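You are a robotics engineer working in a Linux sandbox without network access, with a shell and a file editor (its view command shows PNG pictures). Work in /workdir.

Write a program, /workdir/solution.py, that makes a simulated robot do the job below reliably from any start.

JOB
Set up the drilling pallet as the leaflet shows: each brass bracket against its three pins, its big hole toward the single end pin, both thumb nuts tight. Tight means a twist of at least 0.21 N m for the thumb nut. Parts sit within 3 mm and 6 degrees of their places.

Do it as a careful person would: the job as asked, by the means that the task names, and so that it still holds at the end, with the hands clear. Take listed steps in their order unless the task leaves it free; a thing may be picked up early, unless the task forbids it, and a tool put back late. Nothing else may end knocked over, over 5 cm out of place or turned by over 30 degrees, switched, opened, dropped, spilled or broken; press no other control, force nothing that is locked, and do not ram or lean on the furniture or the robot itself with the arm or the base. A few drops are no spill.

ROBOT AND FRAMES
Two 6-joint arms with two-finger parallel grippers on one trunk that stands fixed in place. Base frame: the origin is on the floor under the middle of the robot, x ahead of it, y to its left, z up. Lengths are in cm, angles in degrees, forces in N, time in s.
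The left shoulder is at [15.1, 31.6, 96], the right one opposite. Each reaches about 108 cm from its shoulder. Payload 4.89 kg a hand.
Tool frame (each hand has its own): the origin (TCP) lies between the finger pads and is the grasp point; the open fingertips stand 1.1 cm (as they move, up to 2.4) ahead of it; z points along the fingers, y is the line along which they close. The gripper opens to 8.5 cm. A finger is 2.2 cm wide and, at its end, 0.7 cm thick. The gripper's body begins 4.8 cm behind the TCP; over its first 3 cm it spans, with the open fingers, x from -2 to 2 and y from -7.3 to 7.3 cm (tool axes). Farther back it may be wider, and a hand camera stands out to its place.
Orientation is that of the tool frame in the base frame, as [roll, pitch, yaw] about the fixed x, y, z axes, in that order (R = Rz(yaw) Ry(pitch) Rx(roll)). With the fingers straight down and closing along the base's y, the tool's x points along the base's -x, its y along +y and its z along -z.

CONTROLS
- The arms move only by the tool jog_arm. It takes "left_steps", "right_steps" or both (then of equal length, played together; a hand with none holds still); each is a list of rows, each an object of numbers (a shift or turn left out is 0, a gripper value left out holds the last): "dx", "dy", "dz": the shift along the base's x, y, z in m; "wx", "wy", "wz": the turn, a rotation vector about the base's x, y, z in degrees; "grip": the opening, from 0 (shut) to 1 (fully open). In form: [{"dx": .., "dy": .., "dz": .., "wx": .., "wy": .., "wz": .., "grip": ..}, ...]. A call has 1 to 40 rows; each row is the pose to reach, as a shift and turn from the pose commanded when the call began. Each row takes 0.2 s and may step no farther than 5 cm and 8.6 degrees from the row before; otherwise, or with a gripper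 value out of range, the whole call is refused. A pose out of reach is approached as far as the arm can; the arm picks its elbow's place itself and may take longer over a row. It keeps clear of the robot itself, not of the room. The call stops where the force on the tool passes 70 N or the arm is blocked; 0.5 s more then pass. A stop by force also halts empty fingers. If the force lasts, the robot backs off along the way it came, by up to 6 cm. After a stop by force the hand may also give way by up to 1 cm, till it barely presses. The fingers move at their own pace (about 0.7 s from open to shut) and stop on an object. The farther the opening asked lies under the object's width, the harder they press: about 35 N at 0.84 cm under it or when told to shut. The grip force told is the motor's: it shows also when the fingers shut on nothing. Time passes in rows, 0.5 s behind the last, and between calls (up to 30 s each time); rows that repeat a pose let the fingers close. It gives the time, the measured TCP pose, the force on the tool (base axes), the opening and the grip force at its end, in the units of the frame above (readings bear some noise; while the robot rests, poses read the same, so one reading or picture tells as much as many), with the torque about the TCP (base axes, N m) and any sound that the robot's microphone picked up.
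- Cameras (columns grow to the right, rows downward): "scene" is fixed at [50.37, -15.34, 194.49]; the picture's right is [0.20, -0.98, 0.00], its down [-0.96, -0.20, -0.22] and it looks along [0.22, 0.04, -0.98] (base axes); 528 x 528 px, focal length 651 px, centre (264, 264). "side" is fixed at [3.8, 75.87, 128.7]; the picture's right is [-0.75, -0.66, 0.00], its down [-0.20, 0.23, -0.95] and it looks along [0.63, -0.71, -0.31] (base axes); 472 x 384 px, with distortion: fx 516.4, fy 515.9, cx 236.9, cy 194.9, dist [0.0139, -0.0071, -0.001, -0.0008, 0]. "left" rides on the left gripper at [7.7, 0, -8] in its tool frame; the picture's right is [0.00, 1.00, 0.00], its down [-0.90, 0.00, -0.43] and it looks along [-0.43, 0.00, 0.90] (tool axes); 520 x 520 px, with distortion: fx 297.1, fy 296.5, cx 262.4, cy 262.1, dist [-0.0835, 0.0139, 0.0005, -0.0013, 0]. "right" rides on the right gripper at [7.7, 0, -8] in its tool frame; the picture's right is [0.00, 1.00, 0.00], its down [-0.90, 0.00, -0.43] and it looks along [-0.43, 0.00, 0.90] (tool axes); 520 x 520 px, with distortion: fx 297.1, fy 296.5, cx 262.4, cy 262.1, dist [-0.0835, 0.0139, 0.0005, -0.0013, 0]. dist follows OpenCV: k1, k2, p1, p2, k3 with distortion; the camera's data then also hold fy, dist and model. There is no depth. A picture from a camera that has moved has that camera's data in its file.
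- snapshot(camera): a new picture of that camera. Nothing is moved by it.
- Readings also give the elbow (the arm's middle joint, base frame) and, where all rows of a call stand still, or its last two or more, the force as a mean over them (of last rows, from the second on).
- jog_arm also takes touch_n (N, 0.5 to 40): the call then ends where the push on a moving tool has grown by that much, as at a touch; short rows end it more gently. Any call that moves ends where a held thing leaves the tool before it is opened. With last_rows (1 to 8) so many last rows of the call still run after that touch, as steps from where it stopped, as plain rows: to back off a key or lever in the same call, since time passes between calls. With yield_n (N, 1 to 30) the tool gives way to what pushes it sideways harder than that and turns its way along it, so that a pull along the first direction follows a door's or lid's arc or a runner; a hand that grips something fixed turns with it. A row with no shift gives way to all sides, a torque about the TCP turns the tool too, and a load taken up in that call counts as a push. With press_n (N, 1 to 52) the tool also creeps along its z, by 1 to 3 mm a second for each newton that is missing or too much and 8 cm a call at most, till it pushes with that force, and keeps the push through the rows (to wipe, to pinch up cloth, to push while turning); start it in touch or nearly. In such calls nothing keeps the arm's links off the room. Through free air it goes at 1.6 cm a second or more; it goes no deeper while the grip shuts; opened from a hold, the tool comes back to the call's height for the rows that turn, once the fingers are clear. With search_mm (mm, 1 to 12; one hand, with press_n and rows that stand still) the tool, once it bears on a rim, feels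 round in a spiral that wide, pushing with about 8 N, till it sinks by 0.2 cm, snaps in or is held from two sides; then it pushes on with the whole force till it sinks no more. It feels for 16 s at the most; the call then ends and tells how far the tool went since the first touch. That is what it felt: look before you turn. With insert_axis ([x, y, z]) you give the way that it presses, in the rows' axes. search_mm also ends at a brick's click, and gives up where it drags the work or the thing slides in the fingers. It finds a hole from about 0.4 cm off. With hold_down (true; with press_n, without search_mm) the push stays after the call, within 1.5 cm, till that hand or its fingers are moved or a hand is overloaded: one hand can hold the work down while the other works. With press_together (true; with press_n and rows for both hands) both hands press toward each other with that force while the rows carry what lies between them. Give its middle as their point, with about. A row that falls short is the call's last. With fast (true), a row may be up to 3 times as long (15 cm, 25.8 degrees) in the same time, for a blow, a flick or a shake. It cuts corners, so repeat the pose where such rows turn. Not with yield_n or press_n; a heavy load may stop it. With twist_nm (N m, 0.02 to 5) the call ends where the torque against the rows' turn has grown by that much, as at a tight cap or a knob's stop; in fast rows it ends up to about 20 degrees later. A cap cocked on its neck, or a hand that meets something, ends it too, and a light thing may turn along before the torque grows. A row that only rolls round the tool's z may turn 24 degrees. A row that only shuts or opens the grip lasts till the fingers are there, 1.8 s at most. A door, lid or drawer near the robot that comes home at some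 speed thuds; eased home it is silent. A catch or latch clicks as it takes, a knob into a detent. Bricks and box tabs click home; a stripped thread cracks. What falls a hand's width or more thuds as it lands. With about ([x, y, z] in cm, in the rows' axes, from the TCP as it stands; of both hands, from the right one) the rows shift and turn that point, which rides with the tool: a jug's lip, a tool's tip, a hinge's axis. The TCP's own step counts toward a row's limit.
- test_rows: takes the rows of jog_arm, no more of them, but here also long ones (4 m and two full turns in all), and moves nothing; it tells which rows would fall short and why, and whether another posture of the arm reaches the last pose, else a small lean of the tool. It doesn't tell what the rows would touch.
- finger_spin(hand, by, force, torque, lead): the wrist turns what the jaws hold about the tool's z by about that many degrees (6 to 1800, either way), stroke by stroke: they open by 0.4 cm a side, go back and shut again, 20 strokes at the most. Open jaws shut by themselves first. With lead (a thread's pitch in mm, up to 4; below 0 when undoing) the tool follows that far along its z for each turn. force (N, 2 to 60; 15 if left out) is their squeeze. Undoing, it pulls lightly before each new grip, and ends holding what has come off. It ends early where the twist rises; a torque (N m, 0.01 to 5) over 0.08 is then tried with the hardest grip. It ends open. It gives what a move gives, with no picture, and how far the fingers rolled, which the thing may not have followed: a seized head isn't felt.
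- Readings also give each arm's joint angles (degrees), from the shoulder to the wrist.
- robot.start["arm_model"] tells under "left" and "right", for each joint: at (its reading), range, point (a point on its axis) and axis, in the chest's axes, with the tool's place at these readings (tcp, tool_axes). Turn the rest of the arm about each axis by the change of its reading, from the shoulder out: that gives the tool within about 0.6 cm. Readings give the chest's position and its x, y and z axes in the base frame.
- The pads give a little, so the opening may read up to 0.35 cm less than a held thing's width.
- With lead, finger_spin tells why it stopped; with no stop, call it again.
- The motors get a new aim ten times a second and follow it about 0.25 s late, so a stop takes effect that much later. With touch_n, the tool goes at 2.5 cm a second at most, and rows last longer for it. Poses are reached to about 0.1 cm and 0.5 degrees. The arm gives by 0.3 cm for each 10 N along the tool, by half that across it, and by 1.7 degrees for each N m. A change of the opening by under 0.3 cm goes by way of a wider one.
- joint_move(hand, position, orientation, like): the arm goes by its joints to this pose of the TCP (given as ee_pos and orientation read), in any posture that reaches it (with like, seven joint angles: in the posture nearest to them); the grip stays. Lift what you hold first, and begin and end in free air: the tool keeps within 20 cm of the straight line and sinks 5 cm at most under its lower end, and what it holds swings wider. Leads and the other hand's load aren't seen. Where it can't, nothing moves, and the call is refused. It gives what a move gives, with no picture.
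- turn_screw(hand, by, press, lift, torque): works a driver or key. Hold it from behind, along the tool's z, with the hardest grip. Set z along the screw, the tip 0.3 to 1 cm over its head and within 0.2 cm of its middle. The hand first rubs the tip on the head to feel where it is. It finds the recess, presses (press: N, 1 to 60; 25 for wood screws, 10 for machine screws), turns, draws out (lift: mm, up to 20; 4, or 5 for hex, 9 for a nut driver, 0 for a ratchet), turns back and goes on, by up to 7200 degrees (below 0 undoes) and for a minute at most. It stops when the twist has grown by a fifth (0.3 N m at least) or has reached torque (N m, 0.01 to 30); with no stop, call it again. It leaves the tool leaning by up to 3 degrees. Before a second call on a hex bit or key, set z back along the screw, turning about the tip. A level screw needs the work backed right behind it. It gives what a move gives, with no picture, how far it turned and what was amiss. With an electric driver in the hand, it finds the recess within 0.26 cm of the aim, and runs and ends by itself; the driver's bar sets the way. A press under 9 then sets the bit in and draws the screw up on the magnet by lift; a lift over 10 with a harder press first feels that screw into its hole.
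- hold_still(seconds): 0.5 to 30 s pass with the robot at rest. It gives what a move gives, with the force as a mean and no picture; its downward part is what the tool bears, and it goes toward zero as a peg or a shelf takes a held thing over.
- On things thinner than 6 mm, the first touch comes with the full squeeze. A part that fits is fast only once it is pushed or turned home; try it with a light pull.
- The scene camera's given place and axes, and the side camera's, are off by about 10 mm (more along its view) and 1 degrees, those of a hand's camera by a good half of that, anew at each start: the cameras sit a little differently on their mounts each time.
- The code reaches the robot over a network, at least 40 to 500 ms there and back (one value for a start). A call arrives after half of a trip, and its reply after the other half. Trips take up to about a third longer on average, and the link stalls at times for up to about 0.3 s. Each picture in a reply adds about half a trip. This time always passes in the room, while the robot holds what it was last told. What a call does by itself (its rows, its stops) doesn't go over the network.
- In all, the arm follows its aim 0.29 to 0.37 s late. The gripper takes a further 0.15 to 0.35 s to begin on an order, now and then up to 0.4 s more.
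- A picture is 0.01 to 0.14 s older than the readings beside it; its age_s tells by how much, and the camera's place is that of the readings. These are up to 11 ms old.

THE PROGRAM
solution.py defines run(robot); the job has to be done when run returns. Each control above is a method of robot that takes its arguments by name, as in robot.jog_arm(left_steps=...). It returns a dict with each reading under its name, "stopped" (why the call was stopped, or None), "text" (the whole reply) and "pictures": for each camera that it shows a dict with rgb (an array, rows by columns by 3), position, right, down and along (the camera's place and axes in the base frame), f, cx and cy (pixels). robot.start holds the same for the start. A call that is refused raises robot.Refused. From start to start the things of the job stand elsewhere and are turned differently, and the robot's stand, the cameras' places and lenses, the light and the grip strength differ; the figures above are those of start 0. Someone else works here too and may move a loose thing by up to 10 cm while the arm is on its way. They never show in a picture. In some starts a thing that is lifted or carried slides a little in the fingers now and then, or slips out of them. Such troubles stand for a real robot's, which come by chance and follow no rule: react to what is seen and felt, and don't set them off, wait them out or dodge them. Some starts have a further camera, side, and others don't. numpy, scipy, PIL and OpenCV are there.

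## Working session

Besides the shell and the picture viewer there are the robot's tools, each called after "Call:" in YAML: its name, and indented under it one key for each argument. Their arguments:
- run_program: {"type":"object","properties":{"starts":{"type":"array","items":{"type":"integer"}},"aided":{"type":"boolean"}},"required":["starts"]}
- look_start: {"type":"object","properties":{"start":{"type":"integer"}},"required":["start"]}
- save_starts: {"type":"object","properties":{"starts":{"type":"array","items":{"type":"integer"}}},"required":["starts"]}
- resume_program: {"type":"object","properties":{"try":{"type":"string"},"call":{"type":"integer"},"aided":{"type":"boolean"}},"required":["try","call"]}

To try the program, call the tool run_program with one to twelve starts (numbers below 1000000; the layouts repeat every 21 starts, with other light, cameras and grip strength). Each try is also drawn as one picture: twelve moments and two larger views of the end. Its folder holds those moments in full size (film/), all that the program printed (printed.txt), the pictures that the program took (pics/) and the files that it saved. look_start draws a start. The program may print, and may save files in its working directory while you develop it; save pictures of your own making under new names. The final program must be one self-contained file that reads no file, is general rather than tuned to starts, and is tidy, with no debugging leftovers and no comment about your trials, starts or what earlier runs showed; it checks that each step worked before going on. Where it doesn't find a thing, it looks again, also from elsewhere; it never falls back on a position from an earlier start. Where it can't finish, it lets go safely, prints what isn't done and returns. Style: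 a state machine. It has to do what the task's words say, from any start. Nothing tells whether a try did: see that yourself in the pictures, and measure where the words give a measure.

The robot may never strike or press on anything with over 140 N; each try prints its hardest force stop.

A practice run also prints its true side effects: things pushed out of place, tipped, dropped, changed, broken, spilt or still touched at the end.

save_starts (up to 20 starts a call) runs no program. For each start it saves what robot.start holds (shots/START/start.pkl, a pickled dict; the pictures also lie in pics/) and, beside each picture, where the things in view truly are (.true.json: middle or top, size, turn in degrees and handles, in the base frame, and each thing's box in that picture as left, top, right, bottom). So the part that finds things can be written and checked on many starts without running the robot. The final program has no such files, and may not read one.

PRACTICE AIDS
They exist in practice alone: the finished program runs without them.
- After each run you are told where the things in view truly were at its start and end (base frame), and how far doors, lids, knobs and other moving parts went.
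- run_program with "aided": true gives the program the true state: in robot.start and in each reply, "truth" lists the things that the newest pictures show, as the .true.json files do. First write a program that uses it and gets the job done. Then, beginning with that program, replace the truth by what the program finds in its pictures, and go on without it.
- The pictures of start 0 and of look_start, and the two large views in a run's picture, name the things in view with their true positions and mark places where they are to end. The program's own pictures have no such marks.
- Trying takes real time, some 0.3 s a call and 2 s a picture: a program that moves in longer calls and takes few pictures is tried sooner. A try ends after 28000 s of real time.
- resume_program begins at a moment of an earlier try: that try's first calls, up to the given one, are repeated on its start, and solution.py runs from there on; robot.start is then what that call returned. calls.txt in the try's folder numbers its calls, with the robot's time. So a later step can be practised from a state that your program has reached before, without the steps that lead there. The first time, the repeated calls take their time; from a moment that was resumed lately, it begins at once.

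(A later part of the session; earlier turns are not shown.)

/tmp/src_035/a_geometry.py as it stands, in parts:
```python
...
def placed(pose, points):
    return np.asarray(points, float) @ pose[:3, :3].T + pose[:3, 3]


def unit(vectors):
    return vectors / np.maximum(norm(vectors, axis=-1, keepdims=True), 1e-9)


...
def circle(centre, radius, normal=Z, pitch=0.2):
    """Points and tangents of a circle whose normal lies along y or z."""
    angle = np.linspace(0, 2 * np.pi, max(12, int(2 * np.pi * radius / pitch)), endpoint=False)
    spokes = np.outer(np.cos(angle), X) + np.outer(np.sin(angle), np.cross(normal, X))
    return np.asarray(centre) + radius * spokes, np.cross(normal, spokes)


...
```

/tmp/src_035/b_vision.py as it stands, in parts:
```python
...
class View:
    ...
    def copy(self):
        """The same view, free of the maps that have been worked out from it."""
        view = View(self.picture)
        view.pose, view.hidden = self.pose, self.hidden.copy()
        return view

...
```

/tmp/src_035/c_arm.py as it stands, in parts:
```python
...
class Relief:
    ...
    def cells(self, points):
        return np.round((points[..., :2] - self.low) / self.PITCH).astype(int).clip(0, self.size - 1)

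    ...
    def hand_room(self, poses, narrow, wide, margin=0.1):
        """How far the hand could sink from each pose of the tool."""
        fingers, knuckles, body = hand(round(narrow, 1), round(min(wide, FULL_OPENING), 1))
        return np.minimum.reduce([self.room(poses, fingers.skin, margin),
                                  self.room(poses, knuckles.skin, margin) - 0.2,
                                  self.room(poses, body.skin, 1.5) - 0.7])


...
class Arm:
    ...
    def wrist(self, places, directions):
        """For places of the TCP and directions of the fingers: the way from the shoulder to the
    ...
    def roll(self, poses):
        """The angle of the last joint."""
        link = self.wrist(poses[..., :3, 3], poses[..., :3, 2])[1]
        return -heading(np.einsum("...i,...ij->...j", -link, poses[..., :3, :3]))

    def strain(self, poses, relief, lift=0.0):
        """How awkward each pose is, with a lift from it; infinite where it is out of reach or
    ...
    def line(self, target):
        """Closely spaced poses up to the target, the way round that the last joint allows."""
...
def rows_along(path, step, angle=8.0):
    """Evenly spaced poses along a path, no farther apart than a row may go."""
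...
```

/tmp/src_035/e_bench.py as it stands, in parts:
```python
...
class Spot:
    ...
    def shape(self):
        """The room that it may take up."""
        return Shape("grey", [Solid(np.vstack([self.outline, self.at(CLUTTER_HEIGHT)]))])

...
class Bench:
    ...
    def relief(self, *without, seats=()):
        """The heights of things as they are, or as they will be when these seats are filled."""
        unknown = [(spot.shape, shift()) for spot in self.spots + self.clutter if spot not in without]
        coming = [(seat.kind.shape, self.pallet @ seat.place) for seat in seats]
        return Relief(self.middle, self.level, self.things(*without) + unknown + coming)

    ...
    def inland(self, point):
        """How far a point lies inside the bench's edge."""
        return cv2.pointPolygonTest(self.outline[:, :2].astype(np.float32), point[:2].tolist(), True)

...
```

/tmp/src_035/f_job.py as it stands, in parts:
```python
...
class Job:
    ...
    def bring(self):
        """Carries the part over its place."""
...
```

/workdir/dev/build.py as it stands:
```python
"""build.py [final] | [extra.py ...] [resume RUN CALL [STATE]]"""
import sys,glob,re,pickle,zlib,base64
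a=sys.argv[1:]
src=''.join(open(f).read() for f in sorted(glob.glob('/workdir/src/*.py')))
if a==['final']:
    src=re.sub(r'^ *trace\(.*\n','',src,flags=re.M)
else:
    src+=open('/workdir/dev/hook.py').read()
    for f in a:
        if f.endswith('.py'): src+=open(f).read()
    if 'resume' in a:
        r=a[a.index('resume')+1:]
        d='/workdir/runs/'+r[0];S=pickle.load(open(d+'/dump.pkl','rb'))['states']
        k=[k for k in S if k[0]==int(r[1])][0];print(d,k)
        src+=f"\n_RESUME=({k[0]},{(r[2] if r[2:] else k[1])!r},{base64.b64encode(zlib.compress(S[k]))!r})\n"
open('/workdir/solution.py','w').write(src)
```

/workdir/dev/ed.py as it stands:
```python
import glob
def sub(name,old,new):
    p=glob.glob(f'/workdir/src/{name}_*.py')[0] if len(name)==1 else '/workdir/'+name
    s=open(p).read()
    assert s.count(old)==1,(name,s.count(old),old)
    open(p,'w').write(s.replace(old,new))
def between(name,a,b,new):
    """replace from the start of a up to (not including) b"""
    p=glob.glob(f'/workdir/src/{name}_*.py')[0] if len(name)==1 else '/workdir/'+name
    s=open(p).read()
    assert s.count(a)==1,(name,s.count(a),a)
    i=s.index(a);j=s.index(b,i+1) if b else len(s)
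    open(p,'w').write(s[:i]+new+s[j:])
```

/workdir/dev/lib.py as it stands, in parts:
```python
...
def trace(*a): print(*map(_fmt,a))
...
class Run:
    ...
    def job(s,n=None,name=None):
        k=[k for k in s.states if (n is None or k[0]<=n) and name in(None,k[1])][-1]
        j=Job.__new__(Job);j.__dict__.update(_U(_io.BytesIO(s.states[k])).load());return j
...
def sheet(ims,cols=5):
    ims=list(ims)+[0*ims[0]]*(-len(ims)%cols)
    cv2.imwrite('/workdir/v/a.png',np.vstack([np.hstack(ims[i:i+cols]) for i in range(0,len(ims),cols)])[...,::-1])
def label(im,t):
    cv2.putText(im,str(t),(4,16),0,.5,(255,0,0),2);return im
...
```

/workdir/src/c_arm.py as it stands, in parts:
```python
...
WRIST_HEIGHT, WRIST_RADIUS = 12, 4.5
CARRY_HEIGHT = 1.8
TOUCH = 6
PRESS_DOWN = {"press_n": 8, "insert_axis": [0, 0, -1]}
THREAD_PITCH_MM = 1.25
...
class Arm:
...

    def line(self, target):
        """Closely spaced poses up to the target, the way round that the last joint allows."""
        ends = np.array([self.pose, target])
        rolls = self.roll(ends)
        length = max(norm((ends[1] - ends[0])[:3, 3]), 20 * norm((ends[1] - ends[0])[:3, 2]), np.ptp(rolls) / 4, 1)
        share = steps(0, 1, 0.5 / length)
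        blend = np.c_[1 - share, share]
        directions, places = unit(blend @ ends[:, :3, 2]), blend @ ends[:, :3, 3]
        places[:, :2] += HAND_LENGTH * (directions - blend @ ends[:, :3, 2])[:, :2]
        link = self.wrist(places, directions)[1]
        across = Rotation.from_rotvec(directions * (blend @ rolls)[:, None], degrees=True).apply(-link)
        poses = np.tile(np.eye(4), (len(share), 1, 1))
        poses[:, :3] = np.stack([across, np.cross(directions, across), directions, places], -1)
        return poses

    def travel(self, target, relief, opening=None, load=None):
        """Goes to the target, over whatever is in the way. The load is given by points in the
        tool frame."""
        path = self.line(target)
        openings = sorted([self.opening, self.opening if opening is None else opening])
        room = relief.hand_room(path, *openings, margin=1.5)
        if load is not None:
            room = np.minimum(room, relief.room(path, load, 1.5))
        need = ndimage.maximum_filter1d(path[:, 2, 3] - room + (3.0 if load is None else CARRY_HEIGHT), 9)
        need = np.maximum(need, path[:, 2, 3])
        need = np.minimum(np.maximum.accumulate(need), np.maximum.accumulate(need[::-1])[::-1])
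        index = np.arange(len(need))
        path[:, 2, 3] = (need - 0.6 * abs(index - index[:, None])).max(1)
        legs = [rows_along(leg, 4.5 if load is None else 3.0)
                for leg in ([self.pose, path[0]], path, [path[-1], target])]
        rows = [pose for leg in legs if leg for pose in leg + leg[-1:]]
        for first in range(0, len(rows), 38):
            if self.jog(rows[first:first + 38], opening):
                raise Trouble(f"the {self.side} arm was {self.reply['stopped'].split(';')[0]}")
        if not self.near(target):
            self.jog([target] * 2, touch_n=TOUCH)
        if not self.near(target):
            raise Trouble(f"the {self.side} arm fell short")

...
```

View /workdir/v/roll.png

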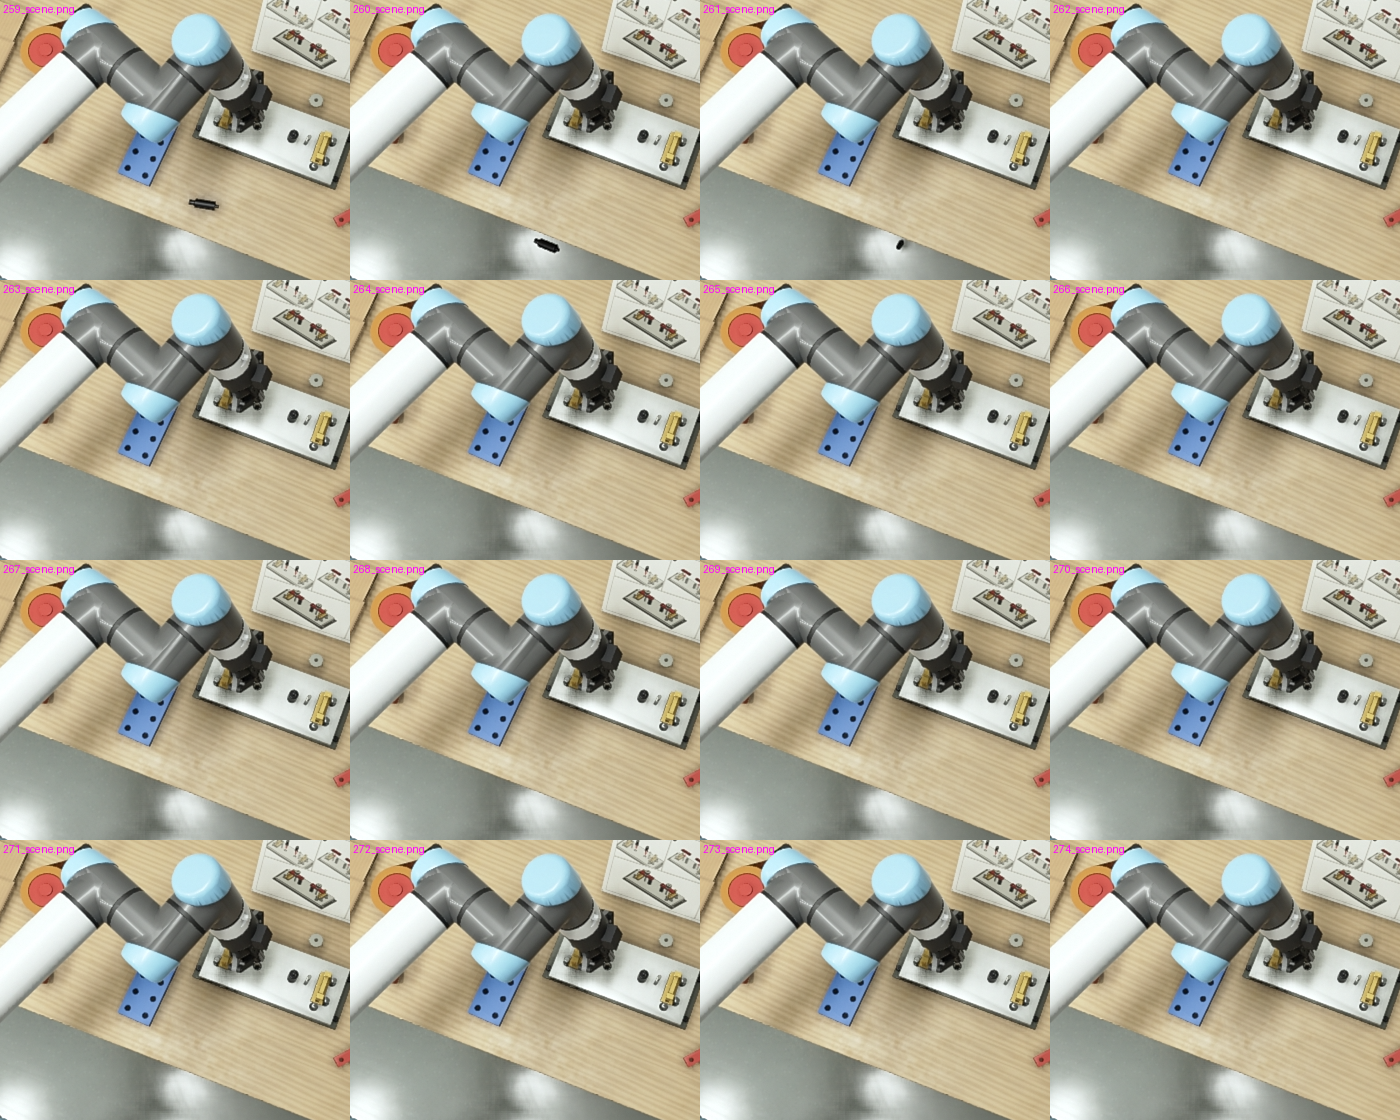

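```bash
cd /workdir && cat dev/lib.py; grep -c thud runs/0*/log.txt | grep -v ":0"; grep -h "left the tool" runs/0*/log.txt | cut -c1-260 | head -40
```

```text
import sys,time,glob; sys.path.insert(0,'/workdir/dev')
from util import *
for _f in sorted(glob.glob('/workdir/src/*.py')): exec(compile(open(_f).read(),_f,'exec'))
class Fake:
    def __init__(s,n): s.start=start(n)
KIND={'locating pin':PINS,'rest block':BLOCKS,'brass bracket':BRACKETS,'heel post':POSTS,'strap clamp':STRAPS,'thick washer':WASHERS}
def true_parts(s):
    out=[]
    for t in truth(s):
        k=KIND[t['name']]
        out.append((k,shift(*t['centre'][:2],t['foot_top_z'][0])@turn((t['yaw']+{BLOCKS:90,BRACKETS:90,STRAPS:180}.get(k,0))*Z)))
    return out
def draw(v,things,zoom=1,crop=None,col=(0,255,0),im=None):
    if im is None: im=cv2.resize(v.rgb.astype(np.uint8),None,fx=zoom,fy=zoom,interpolation=cv2.INTER_CUBIC)
    for sh,p in things:
        for u in Trace(v,sh,p).pixels:
            u=np.round((u+.5)*zoom-.5).astype(int)
            if 0<=u[0]<im.shape[1] and 0<=u[1]<im.shape[0]: im[u[1],u[0]]=col
    return im
import io as _io
_h=open('/workdir/dev/hook.py').read()
exec(_h[_h.index('def _fmt'):_h.index('def trace')])
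def trace(*a): print(*map(_fmt,a))
class _U(pickle.Unpickler):
    def persistent_load(s,k): return None if k=='robot' else globals()[k]
class Run:
    def __init__(s,n,st='*'):
        s.dir=glob.glob(f'/workdir/runs/{n:03d}_start{st}')[0];s.start=int(s.dir.split('start')[1].split('_')[0]);d=pickle.load(open(s.dir+'/dump.pkl','rb'))
        s.info={v['n']:v for v in d['views']};s.states=d['states']
        snaps=[int(l.split()[0]) for l in open(s.dir+'/log.txt') if '.snap' in l]
        fs=sorted(glob.glob(s.dir+'/pics/*.png'),key=lambda f:int(os.path.basename(f).split('_')[0]))
        s.files=dict(zip(snaps,fs[len(fs)-len(snaps):]))
    def job(s,n=None,name=None):
        k=[k for k in s.states if (n is None or k[0]<=n) and name in(None,k[1])][-1]
        j=Job.__new__(Job);j.__dict__.update(_U(_io.BytesIO(s.states[k])).load());return j
    def view(s,n):
        v=View(loadpic(s.files[n]))
        if n in s.info:
            i=s.info[n];v.pose=i['pose'];f,k,b=hand(*[round(i['opening'],1)]*2)
            v.hidden[:]=v.silhouette([placed(i['tool'],x.corners) for x in f.solids+k.solids+b.solids[:1]],3)
        else: v.pose=s.job().scene_pose
        return v
    def scenes(s): return [n for n in s.files if n not in s.info]
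fmt=_fmt
def true_bench(s):
    f=Fake(s);v=View(f.start['pictures']['scene'])
    b=Bench(found_slab(v,PALLET,'white',76.2).pose);b.survey(v)
    tp=true_parts(s)
    d=[(found_near([v],k.shape,p,3).pose-p)[:3,3] for k,p in tp if k in(BLOCKS,STRAPS,BRACKETS)]
    v.pose=shift(*-np.median(d,0))@v.pose
    b=Bench(found_slab(v,PALLET,'white',76.2).pose);b.survey(v)
    for k,p in tp: b.parts.append(Part(k,p,racked=k in(PINS,WASHERS) and p[2,3]>74.1))
    rest=[sp for sp in b.spots if all(norm((sp.middle-p.middle)[:2])>4 for p in b.parts)]
    rest.sort(key=lambda sp:-found_near([v],NUT,shift(*sp.middle[:2],74),1).score)
    for sp in rest[:2]: b.parts.append(Part(NUTS,found_near([v],NUT,shift(*sp.middle[:2],74),1).pose))
    b.spots=[];b.clutter=[c for c in b.clutter if c.middle[1]>20]
    return b,[Arm(f,'right'),Arm(f,'left')]
def crop(v,things,at,half=3.2,size=300,plain=False):
    c=v.project(at);r=half*v.scale(at);z=size/2/r
    M=np.float32([[z,0,size/2-z*c[0]],[0,z,size/2-z*c[1]]])
    im=cv2.warpAffine((255*(v.rgb/255)**.7).astype(np.uint8),M,(size,size),flags=cv2.INTER_CUBIC)
    for sh,p in ([] if plain else things):
        for u in Trace(v,sh,p).pixels: cv2.circle(im,tuple(np.round(M@[*u,1]).astype(int).tolist()),1,(0,255,0),-1)
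    return im
def sheet(ims,cols=5):
    ims=list(ims)+[0*ims[0]]*(-len(ims)%cols)
    cv2.imwrite('/workdir/v/a.png',np.vstack([np.hstack(ims[i:i+cols]) for i in range(0,len(ims),cols)])[...,::-1])
def label(im,t):
    cv2.putText(im,str(t),(4,16),0,.5,(255,0,0),2);return im
_NONE=None
runs/021_start21/log.txt:1
runs/022_start19/log.txt:1
runs/022_start21/log.txt:1
runs/022_start32/log.txt:1
runs/022_start41/log.txt:1
runs/022_start59/log.txt:2
 84 298s   .jog_ r 21  [84.20 -12.36 88.37] F [-0.60 1.10 0.50] T [-0.06 0.02 0.01] o 0.00 stopped in row 15 (right hand): the held thing left the tool; the commanded pose is now the measured one 
 26 67s   .jog_ r 20  [91.75 -24.14 82.01] F [0.30 0.20 0.30] T [-0.01 -0.01 0.01] o 0.01 stopped in row 20 (right hand): the held thing left the tool; the commanded pose is now the measured one 
117 252s   .jog_ r 12  [83.37 -27.97 83.06] F [-0.80 -0.10 -0.80] T [0.05 -0.07 0.04] o 0.01 stopped in row 10 (right hand): the held thing left the tool; the commanded pose is now the measured one 
 25 71s   .jog_ r 20  [82.22 4.97 81.93] F [0.70 -0.50 0.90] T [0.01 0.01 0.02] o 0.01 stopped in row 7 (right hand): the held thing left the tool; the commanded pose is now the measured one 
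127 293s   .jog_ r 10  [85.53 -31.80 82.36] F [1.80 -1.60 -1.80] T [0.19 -0.02 0.10] o 0.00 stopped in row 8 (right hand): the held thing left the tool; the commanded pose is now the measured one 
291 657s   .jog_ r 13  [84.51 -23.56 86.99] F [1.10 -0.90 0.70] T [0.00 0.02 -0.06] o 0.01 stopped in row 13 (right hand): the held thing left the tool; the commanded pose is now the measured one 
639 2820s   .jog_ r 15  [87.20 -16.21 86.76] F [0.60 0.50 -0.70] T [-0.02 0.02 0.03] o 0.00 stopped in row 6 (right hand): the held thing left the tool; the commanded pose is now the measured one 
639 2820s !! TROUBLE the right arm was stopped in row 6 (right hand): the held thing left the tool
757 3380s   .jog_ r 7  [89.89 -17.96 89.62] F [-1.00 0.40 -0.30] T [-0.01 -0.03 0.05] o 0.00 stopped in row 7 (right hand): the held thing left the tool; the commanded pose is now the measured one {'stops so far': '1, the hardest at 94 N'}
876 4030s   .jog_ r 7  [89.17 -17.92 88.46] F [0.10 -0.20 -0.10] T [0.05 0.02 -0.03] o 0.00 stopped in row 7 (right hand): the held thing left the tool; the commanded pose is now the measured one {'stops so far': '2, the hardest at 94 N'}
994 4510s   .jog_ r 12  [85.68 -15.44 86.94] F [-0.50 0.00 0.00] T [0.06 0.00 0.03] o 0.01 stopped in row 6 (right hand): the held thing left the tool; the commanded pose is now the measured one {'stops so far': '2, the hardest at 94 N'}
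994 4510s !! TROUBLE the right arm was stopped in row 6 (right hand): the held thing left the tool
287 688s   .jog_ r 15  [88.43 -11.30 83.56] F [0.80 -0.50 -0.90] T [0.04 0.03 -0.02] o 0.02 stopped in row 12 (right hand): the held thing left the tool; the commanded pose is now the measured one 
287 688s !! TROUBLE the right arm was stopped in row 12 (right hand): the held thing left the tool
324 773s   .jog_ r 17  [74.86 -8.61 81.02] F [-0.20 -0.70 0.70] T [-0.01 -0.06 0.02] o 0.00 stopped in row 8 (right hand): the held thing left the tool; the commanded pose is now the measured one 
324 773s !! TROUBLE the right arm was stopped in row 8 (right hand): the held thing left the tool
238 610s   .jog_ r 15  [76.40 -21.93 82.08] F [0.30 -0.20 -0.30] T [-0.02 0.04 -0.02] o 0.00 stopped in row 10 (right hand): the held thing left the tool; the commanded pose is now the measured one 
238 610s !! TROUBLE the right arm was stopped in row 10 (right hand): the held thing left the tool
 40 156s   .jog_ r 20  [91.59 -24.01 85.63] F [0.70 -0.90 0.90] T [-0.02 0.03 -0.01] o 0.02 stopped in row 20 (right hand): the held thing left the tool; the commanded pose is now the measured one {'heard': 'thud'}
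 40 156s !! TROUBLE the right arm was stopped in row 20 (right hand): the held thing left the tool
327 940s   .jog_ r 12  [90.12 -17.49 84.20] F [0.30 0.10 -0.10] T [-0.01 -0.01 -0.02] o 0.00 stopped in row 9 (right hand): the held thing left the tool; the commanded pose is now the measured one 
327 940s !! TROUBLE the right arm was stopped in row 9 (right hand): the held thing left the tool
225 568s   .jog_ r 17  [75.00 -24.58 84.49] F [0.40 0.40 -0.30] T [0.04 -0.04 0.00] o 0.00 stopped in row 8 (right hand): the held thing left the tool; the commanded pose is now the measured one 
225 568s !! TROUBLE the right arm was stopped in row 8 (right hand): the held thing left the tool
432 1119s   .jog_ r 1  [82.68 14.96 79.53] F [0.50 -0.40 0.50] T [-0.01 0.01 -0.01] o 0.00 stopped in row 1 (right hand): the held thing left the tool; the commanded pose is now the measured one 
167 478s   .jog_ r 12  [85.04 -25.87 84.71] F [-0.80 -0.10 -0.60] T [0.03 -0.03 0.02] o 0.00 stopped in row 11 (right hand): the held thing left the tool; the commanded pose is now the measured one 
167 478s !! TROUBLE the right arm was stopped in row 11 (right hand): the held thing left the tool
351 920s   .jog_ r 11  [85.24 -2.74 87.12] F [-0.40 0.10 0.90] T [0.01 0.00 0.02] o 0.03 stopped in row 11 (right hand): the held thing left the tool; the commanded pose is now the measured one 
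351 920s !! TROUBLE the right arm was stopped in row 11 (right hand): the held thing left the tool
427 1111s   .jog_ r 1  [100.74 -13.04 77.04] F [0.10 -0.10 0.80] T [0.02 0.05 0.01] o 0.40 stopped in row 1 (right hand): the held thing left the tool; the commanded pose is now the measured one 
549 1434s   .jog_ r 1  [103.29 -19.45 77.04] F [0.40 -0.60 1.10] T [0.00 0.02 0.00] o 0.41 stopped in row 1 (right hand): the held thing left the tool; the commanded pose is now the measured one 
581 1517s   .jog_ r 1  [103.54 -19.37 77.03] F [-0.20 0.40 0.00] T [-0.05 0.02 0.00] o 0.39 stopped in row 1 (right hand): the held thing left the tool; the commanded pose is now the measured one 
 95 266s   .jog_ r 19  [80.35 -26.46 82.86] F [-0.40 1.00 -0.60] T [0.02 0.00 -0.01] o 0.00 stopped in row 19 (right hand): the held thing left the tool; the commanded pose is now the measured one 
 95 266s !! TROUBLE the right arm was stopped in row 19 (right hand): the held thing left the tool
301 742s   .jog_ r 15  [71.94 -16.33 81.58] F [-0.90 0.00 -0.10] T [-0.05 0.03 -0.06] o 0.00 stopped in row 7 (right hand): the held thing left the tool; the commanded pose is now the measured one 
301 742s !! TROUBLE the right arm was stopped in row 7 (right hand): the held thing left the tool
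270 744s   .jog_ r 11  [87.72 -22.04 87.13] F [0.10 0.30 0.00] T [-0.02 -0.02 0.03] o 0.02 stopped in row 11 (right hand): the held thing left the tool; the commanded pose is now the measured one 
270 744s !! TROUBLE the right arm was stopped in row 11 (right hand): the held thing left the tool
411 1049s   .jog_ l 1  [99.23 9.38 79.21] F [-1.00 0.00 0.80] T [-0.02 0.02 -0.03] o 0.00 stopped in row 1 (left hand): the held thing left the tool; the commanded pose is now the measured one 
577 1629s   .jog_ r 5 {'touch_n': 12} [89.76 -4.72 85.80] F [0.00 0.40 0.70] T [-0.03 0.00 -0.01] o 0.00 stopped in row 5 (right hand): the held thing left the tool; the commanded pose is now the measured one 
```

```bash
cd /workdir/dev && python3 - <<'E'
from ed import *
sub('c','CARRY_HEIGHT = 1.8\n','CARRY_HEIGHT = 1.8\nBOWS = (0, 2, -2, 4, -4, 6, -6, 8, -8)\n')
sub('c','''    def line(self, target):
        """Closely spaced poses up to the target, the way round that the last joint allows."""
        ends = np.array([self.pose, target])
        rolls = self.roll(ends)
        length = max(norm((ends[1] - ends[0])[:3, 3]), 20 * norm((ends[1] - ends[0])[:3, 2]), np.ptp(rolls) / 4, 1)
''','''    def line(self, target, bow):
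        """Closely spaced poses up to the target, bowed to the left by that much, and turning the
        way round that the last joint allows."""
        ends = np.array([self.pose, target])
        way, rolls = (ends[1] - ends[0])[:3, 3], self.roll(ends)
        length = max(np.hypot(norm(way), np.pi * bow), 20 * norm((ends[1] - ends[0])[:3, 2]), np.ptp(rolls) / 4, 1)
''')
sub('c','''        link = self.wrist(places, directions)[1]
        across = Rotation''','''        places += np.outer(bow * np.sin(np.pi * share), unit(np.cross(Z, way)))
        link = self.wrist(places, directions)[1]
        across = Rotation''')
between('c','    def travel(self','        room = relief.hand_room(path','''    def route(self, target, bow, relief, openings, load):
        """A line to the target, raised over whatever is in the way."""
        path = self.line(target, bow)
''')
sub('c','''        legs = [rows_along(leg,''','''        return path

    def travel(self, target, relief, opening=None, load=None):
        """Goes to the target. A load, given by points in the tool frame, is taken round tall things
        rather than over them, so that it has not far to fall."""
        openings = sorted([self.opening, self.opening if opening is None else opening])
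        routes = {bow: self.route(target, bow, relief, openings, load) for bow in ([0] if load is None else BOWS)}
        bows = [bow for bow, path in routes.items() if not bow or np.isfinite(self.strain(path, relief)).all()]
        path = routes[min(bows, key=lambda bow: routes[bow][:, 2, 3].max() + 0.25 * abs(bow))]
        legs = [rows_along(leg,''')
E
cat > bow.py <<'E'
from lib import *
import collections
class Stop(Exception): pass
res=collections.defaultdict(list);ims=[]
for rn in (31,32):
  for d in sorted(glob.glob(f'/workdir/runs/{rn:03d}_*')):
    r=Run(rn,d.split('start')[1]);im=None
    for k in r.states:
        if k[1]!='bring': continue
        j=r.job(k[0],'bring');out=[]
        for bows in ((0,),(0, 2, -2, 4, -4, 6, -6, 8, -8)):
            globals()['BOWS']=bows;Arm.travel.__globals__['BOWS']=bows
            def jog(poses,opening=None,**o):
                out.append(np.array(poses));raise Stop
            j.arm.jog=jog;t=time.time()
            try: j.bring()
            except Stop: pass
        h=[max(placed(p@j.held,j.part.kind.shape.corners)[:,2].min() for p in o)-j.bench.level for o in out]
        edge=[min(j.bench.inland(placed(p@j.held,j.part.kind.shape.middle)) for p in o) for o in out]
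        res[j.part.kind.name].append(h+[len(o) for o in out]+edge+[time.time()-t])
        if abs(h[0]-h[1])>.1 and len(ims)<24:
            R=j.bench.relief();m=np.clip((R.maps[0]-R.level)*25,0,255).astype(np.uint8);m=cv2.cvtColor(m,cv2.COLOR_GRAY2RGB)
            for o,c in zip(out,((255,0,0),(0,255,0))):
                for p in o: cv2.circle(m,tuple(R.cells(placed(p@j.held,j.part.kind.shape.middle))[::-1].tolist()),5,c,-1)
            ims.append(label(cv2.resize(m[170:720,350:1100][::-1,::-1].copy(),None,fx=.45,fy=.45,interpolation=cv2.INTER_AREA),f'{j.part.kind.name} {h[0]:.1f}>{h[1]:.1f}'))
for k,v in res.items():
    v=np.array(v);print(k,len(v),'mean',v.mean(0).round(1),'>8cm',(v[:,:2]>8).mean(0).round(2),'changed',(abs(v[:,0]-v[:,1])>.1).mean().round(2),'edge min',v[:,4:6].min(0).round(1),'worst edge loss',(np.minimum(v[:,4],10)-v[:,5]).max().round(1),'rows',v[:,2:4].max(0))
sheet(ims,4)
E
python3 bow.py
```

```text
locating pin 97 mean [ 7.3  5.7 16.9 16.5 19.4 18.8  0.4] >8cm [0.41 0.06] changed 0.38 edge min [7.7 7.7] worst edge loss 0.0 rows [24. 23.]
rest block 36 mean [10.3  9.8 16.2 16.1 13.7 13.5  0.4] >8cm [1.   0.89] changed 0.11 edge min [4. 4.] worst edge loss 0.0 rows [31. 31.]
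bracket 38 mean [ 9.1  7.5 17.4 16.4 10.2 10.   0.4] >8cm [0.87 0.87] changed 0.68 edge min [6.  1.2] worst edge loss 5.5 rows [29. 27.]
heel post 32 mean [ 9.   8.1 14.8 14.1 13.1 13.1  0.4] >8cm [0.84 0.75] changed 0.38 edge min [4.1 4.1] worst edge loss 0.3 rows [20. 20.]
strap clamp 32 mean [10.5 10.5 19.7 19.7 11.3 11.3  0.4] >8cm [1. 1.] changed 0.03 edge min [3.9 3.9] worst edge loss 0.0 rows [38. 38.]
washer 32 mean [10.9 10.9 13.2 13.2 23.3 23.3  0.4] >8cm [1. 1.] changed 0.0 edge min [14.4 14.4] worst edge loss -4.4 rows [17. 17.]
thumb nut 34 mean [10.7 10.4 13.4 13.4 13.4 13.4  0.4] >8cm [1.   0.97] changed 0.24 edge min [3.7 3.7] worst edge loss 0.0 rows [25. 25.]
```

View /workdir/v/a.png

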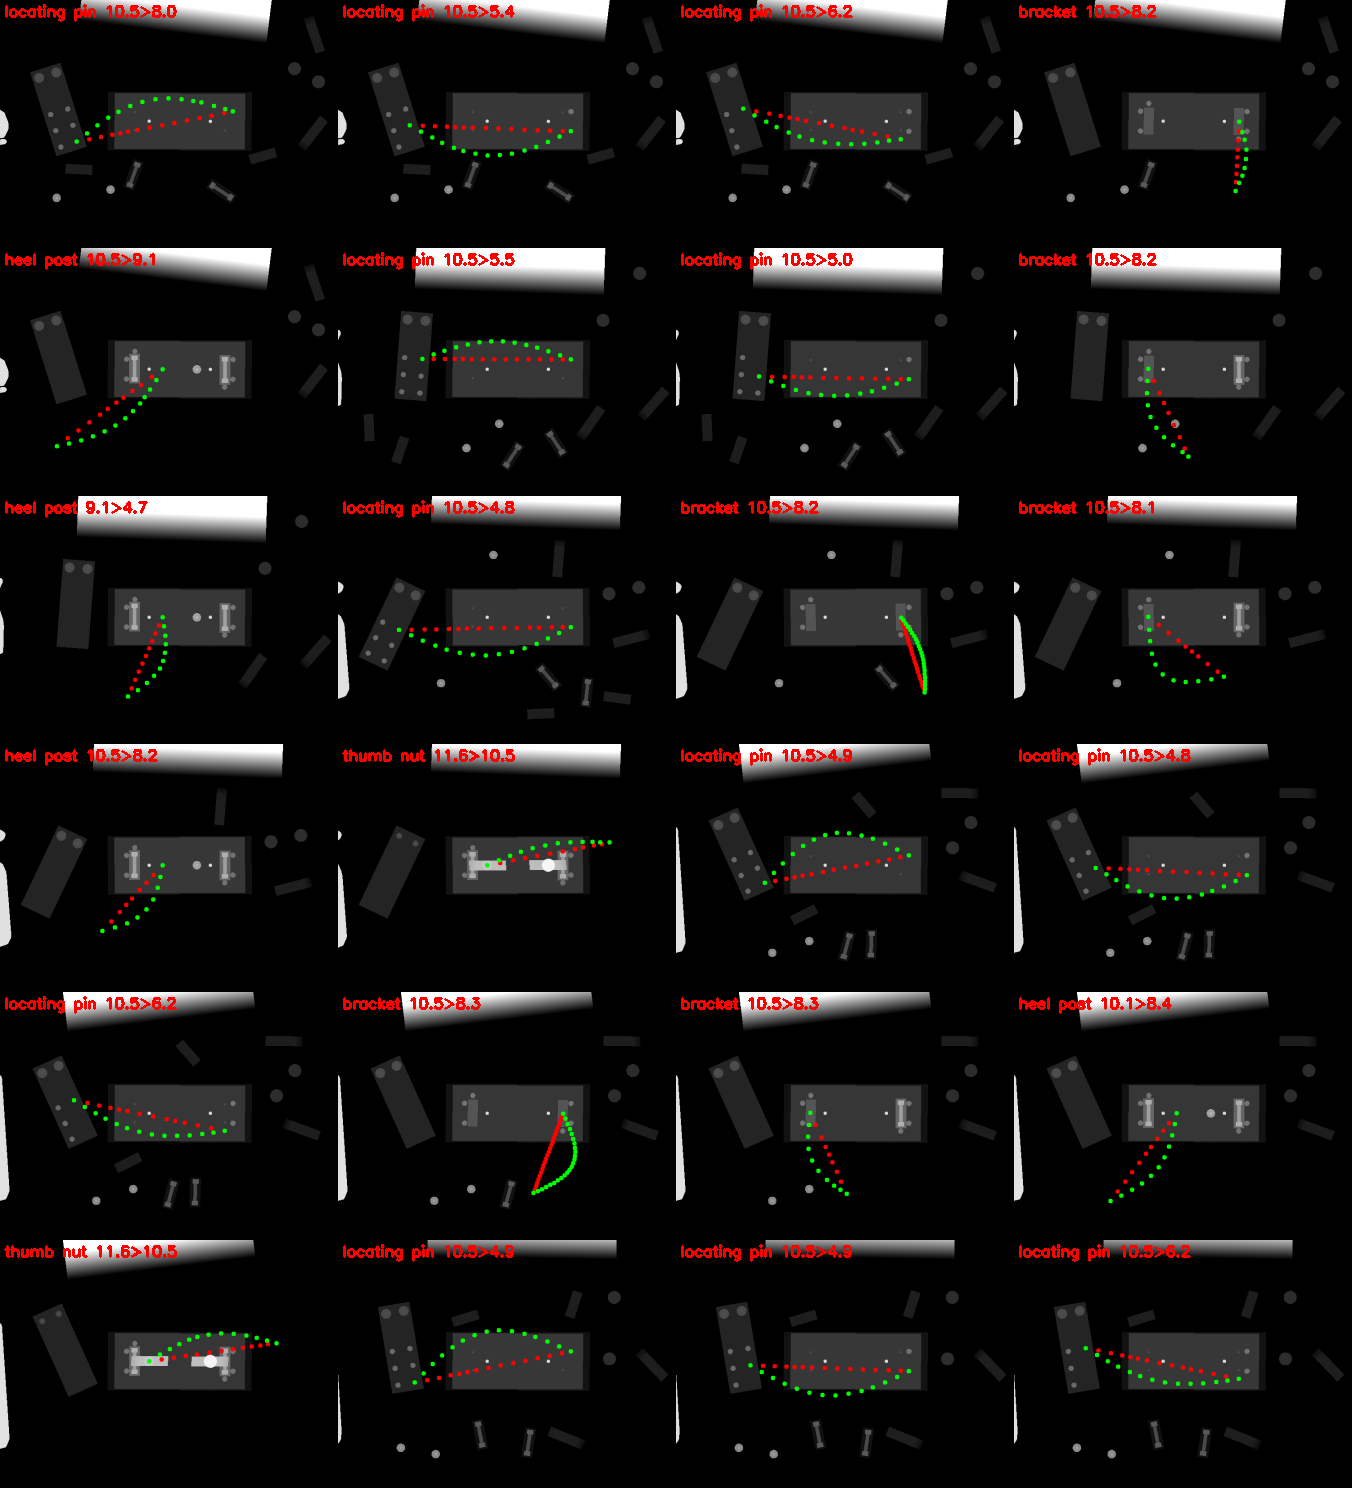

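```bash
cd /workdir && cp /tmp/src_035/*.py src/ && python3 dev/build.py final && md5sum solution.py runs/033_start119/solution.py runs/034_start210/solution.py runs/035_start328/solution.py; grep -c "trace(" solution.py; cat runs/03[345]_*/printed.txt | sed 's/the \(right\|left\) arm was stopped in row.*: //' | sort | uniq -c; echo tries with slips: $(grep -l "left the tool\|slipped" runs/03[345]_*/printed.txt | wc -l)
```

```text
ec664701c19153177fdfab4981c6ae06  solution.py
ec664701c19153177fdfab4981c6ae06  runs/033_start119/solution.py
ec664701c19153177fdfab4981c6ae06  runs/034_start210/solution.py
ec664701c19153177fdfab4981c6ae06  runs/035_start328/solution.py
0
     20 Done: the pallet is set up and both thumb nuts are tight.
      1 Not done: heel post, strap clamp, strap clamp, washer, washer, thumb nut, thumb nut
      3 Trouble: no heel post can be found
      1 Trouble: the fingers missed the bracket
      1 Trouble: the fingers missed the locating pin
      2 Trouble: the fingers missed the rest block
      1 Trouble: the fingers missed the strap clamp
      1 Trouble: the fingers missed the thumb nut
      2 Trouble: the heel post slipped
     10 Trouble: the held thing left the tool
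      2 Trouble: the thumb nut is not where it was
tries with slips: 6
```

View /workdir/v/last_35.png

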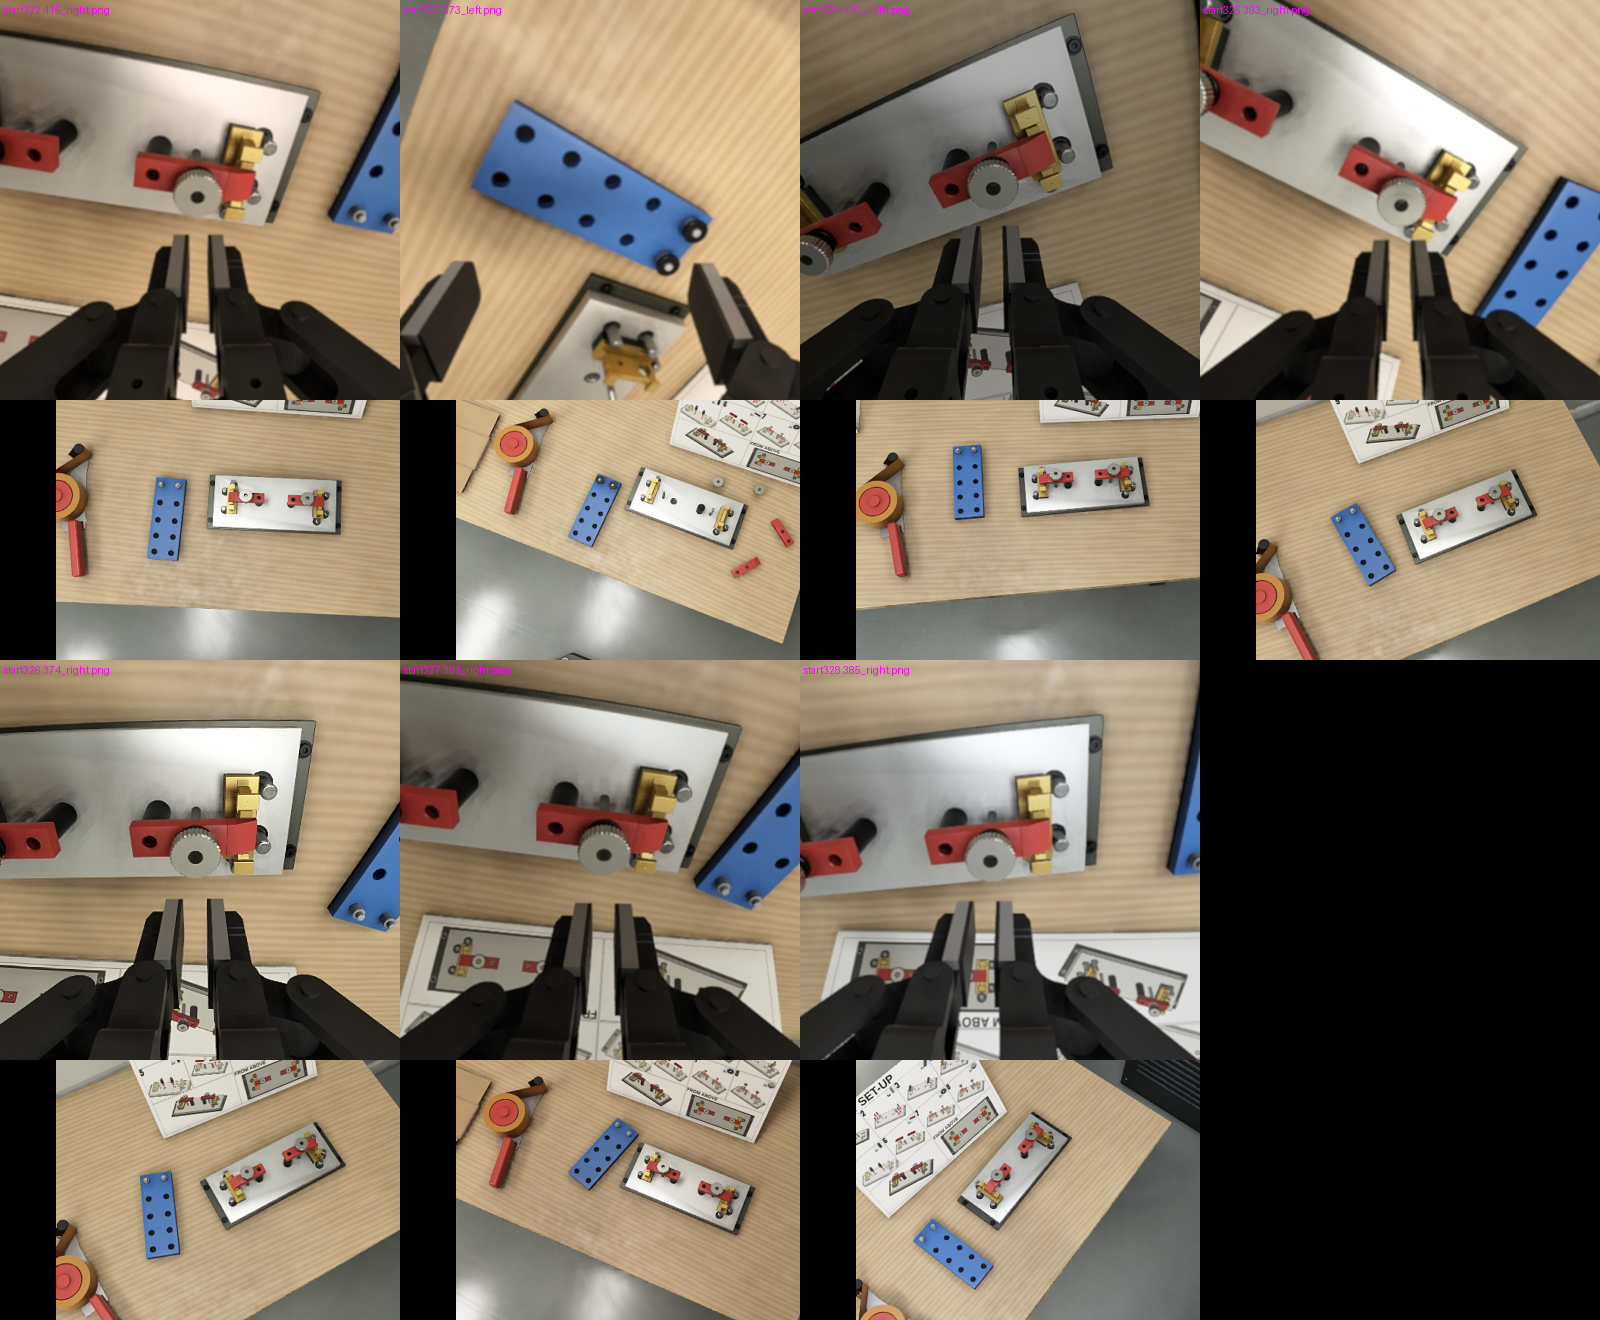

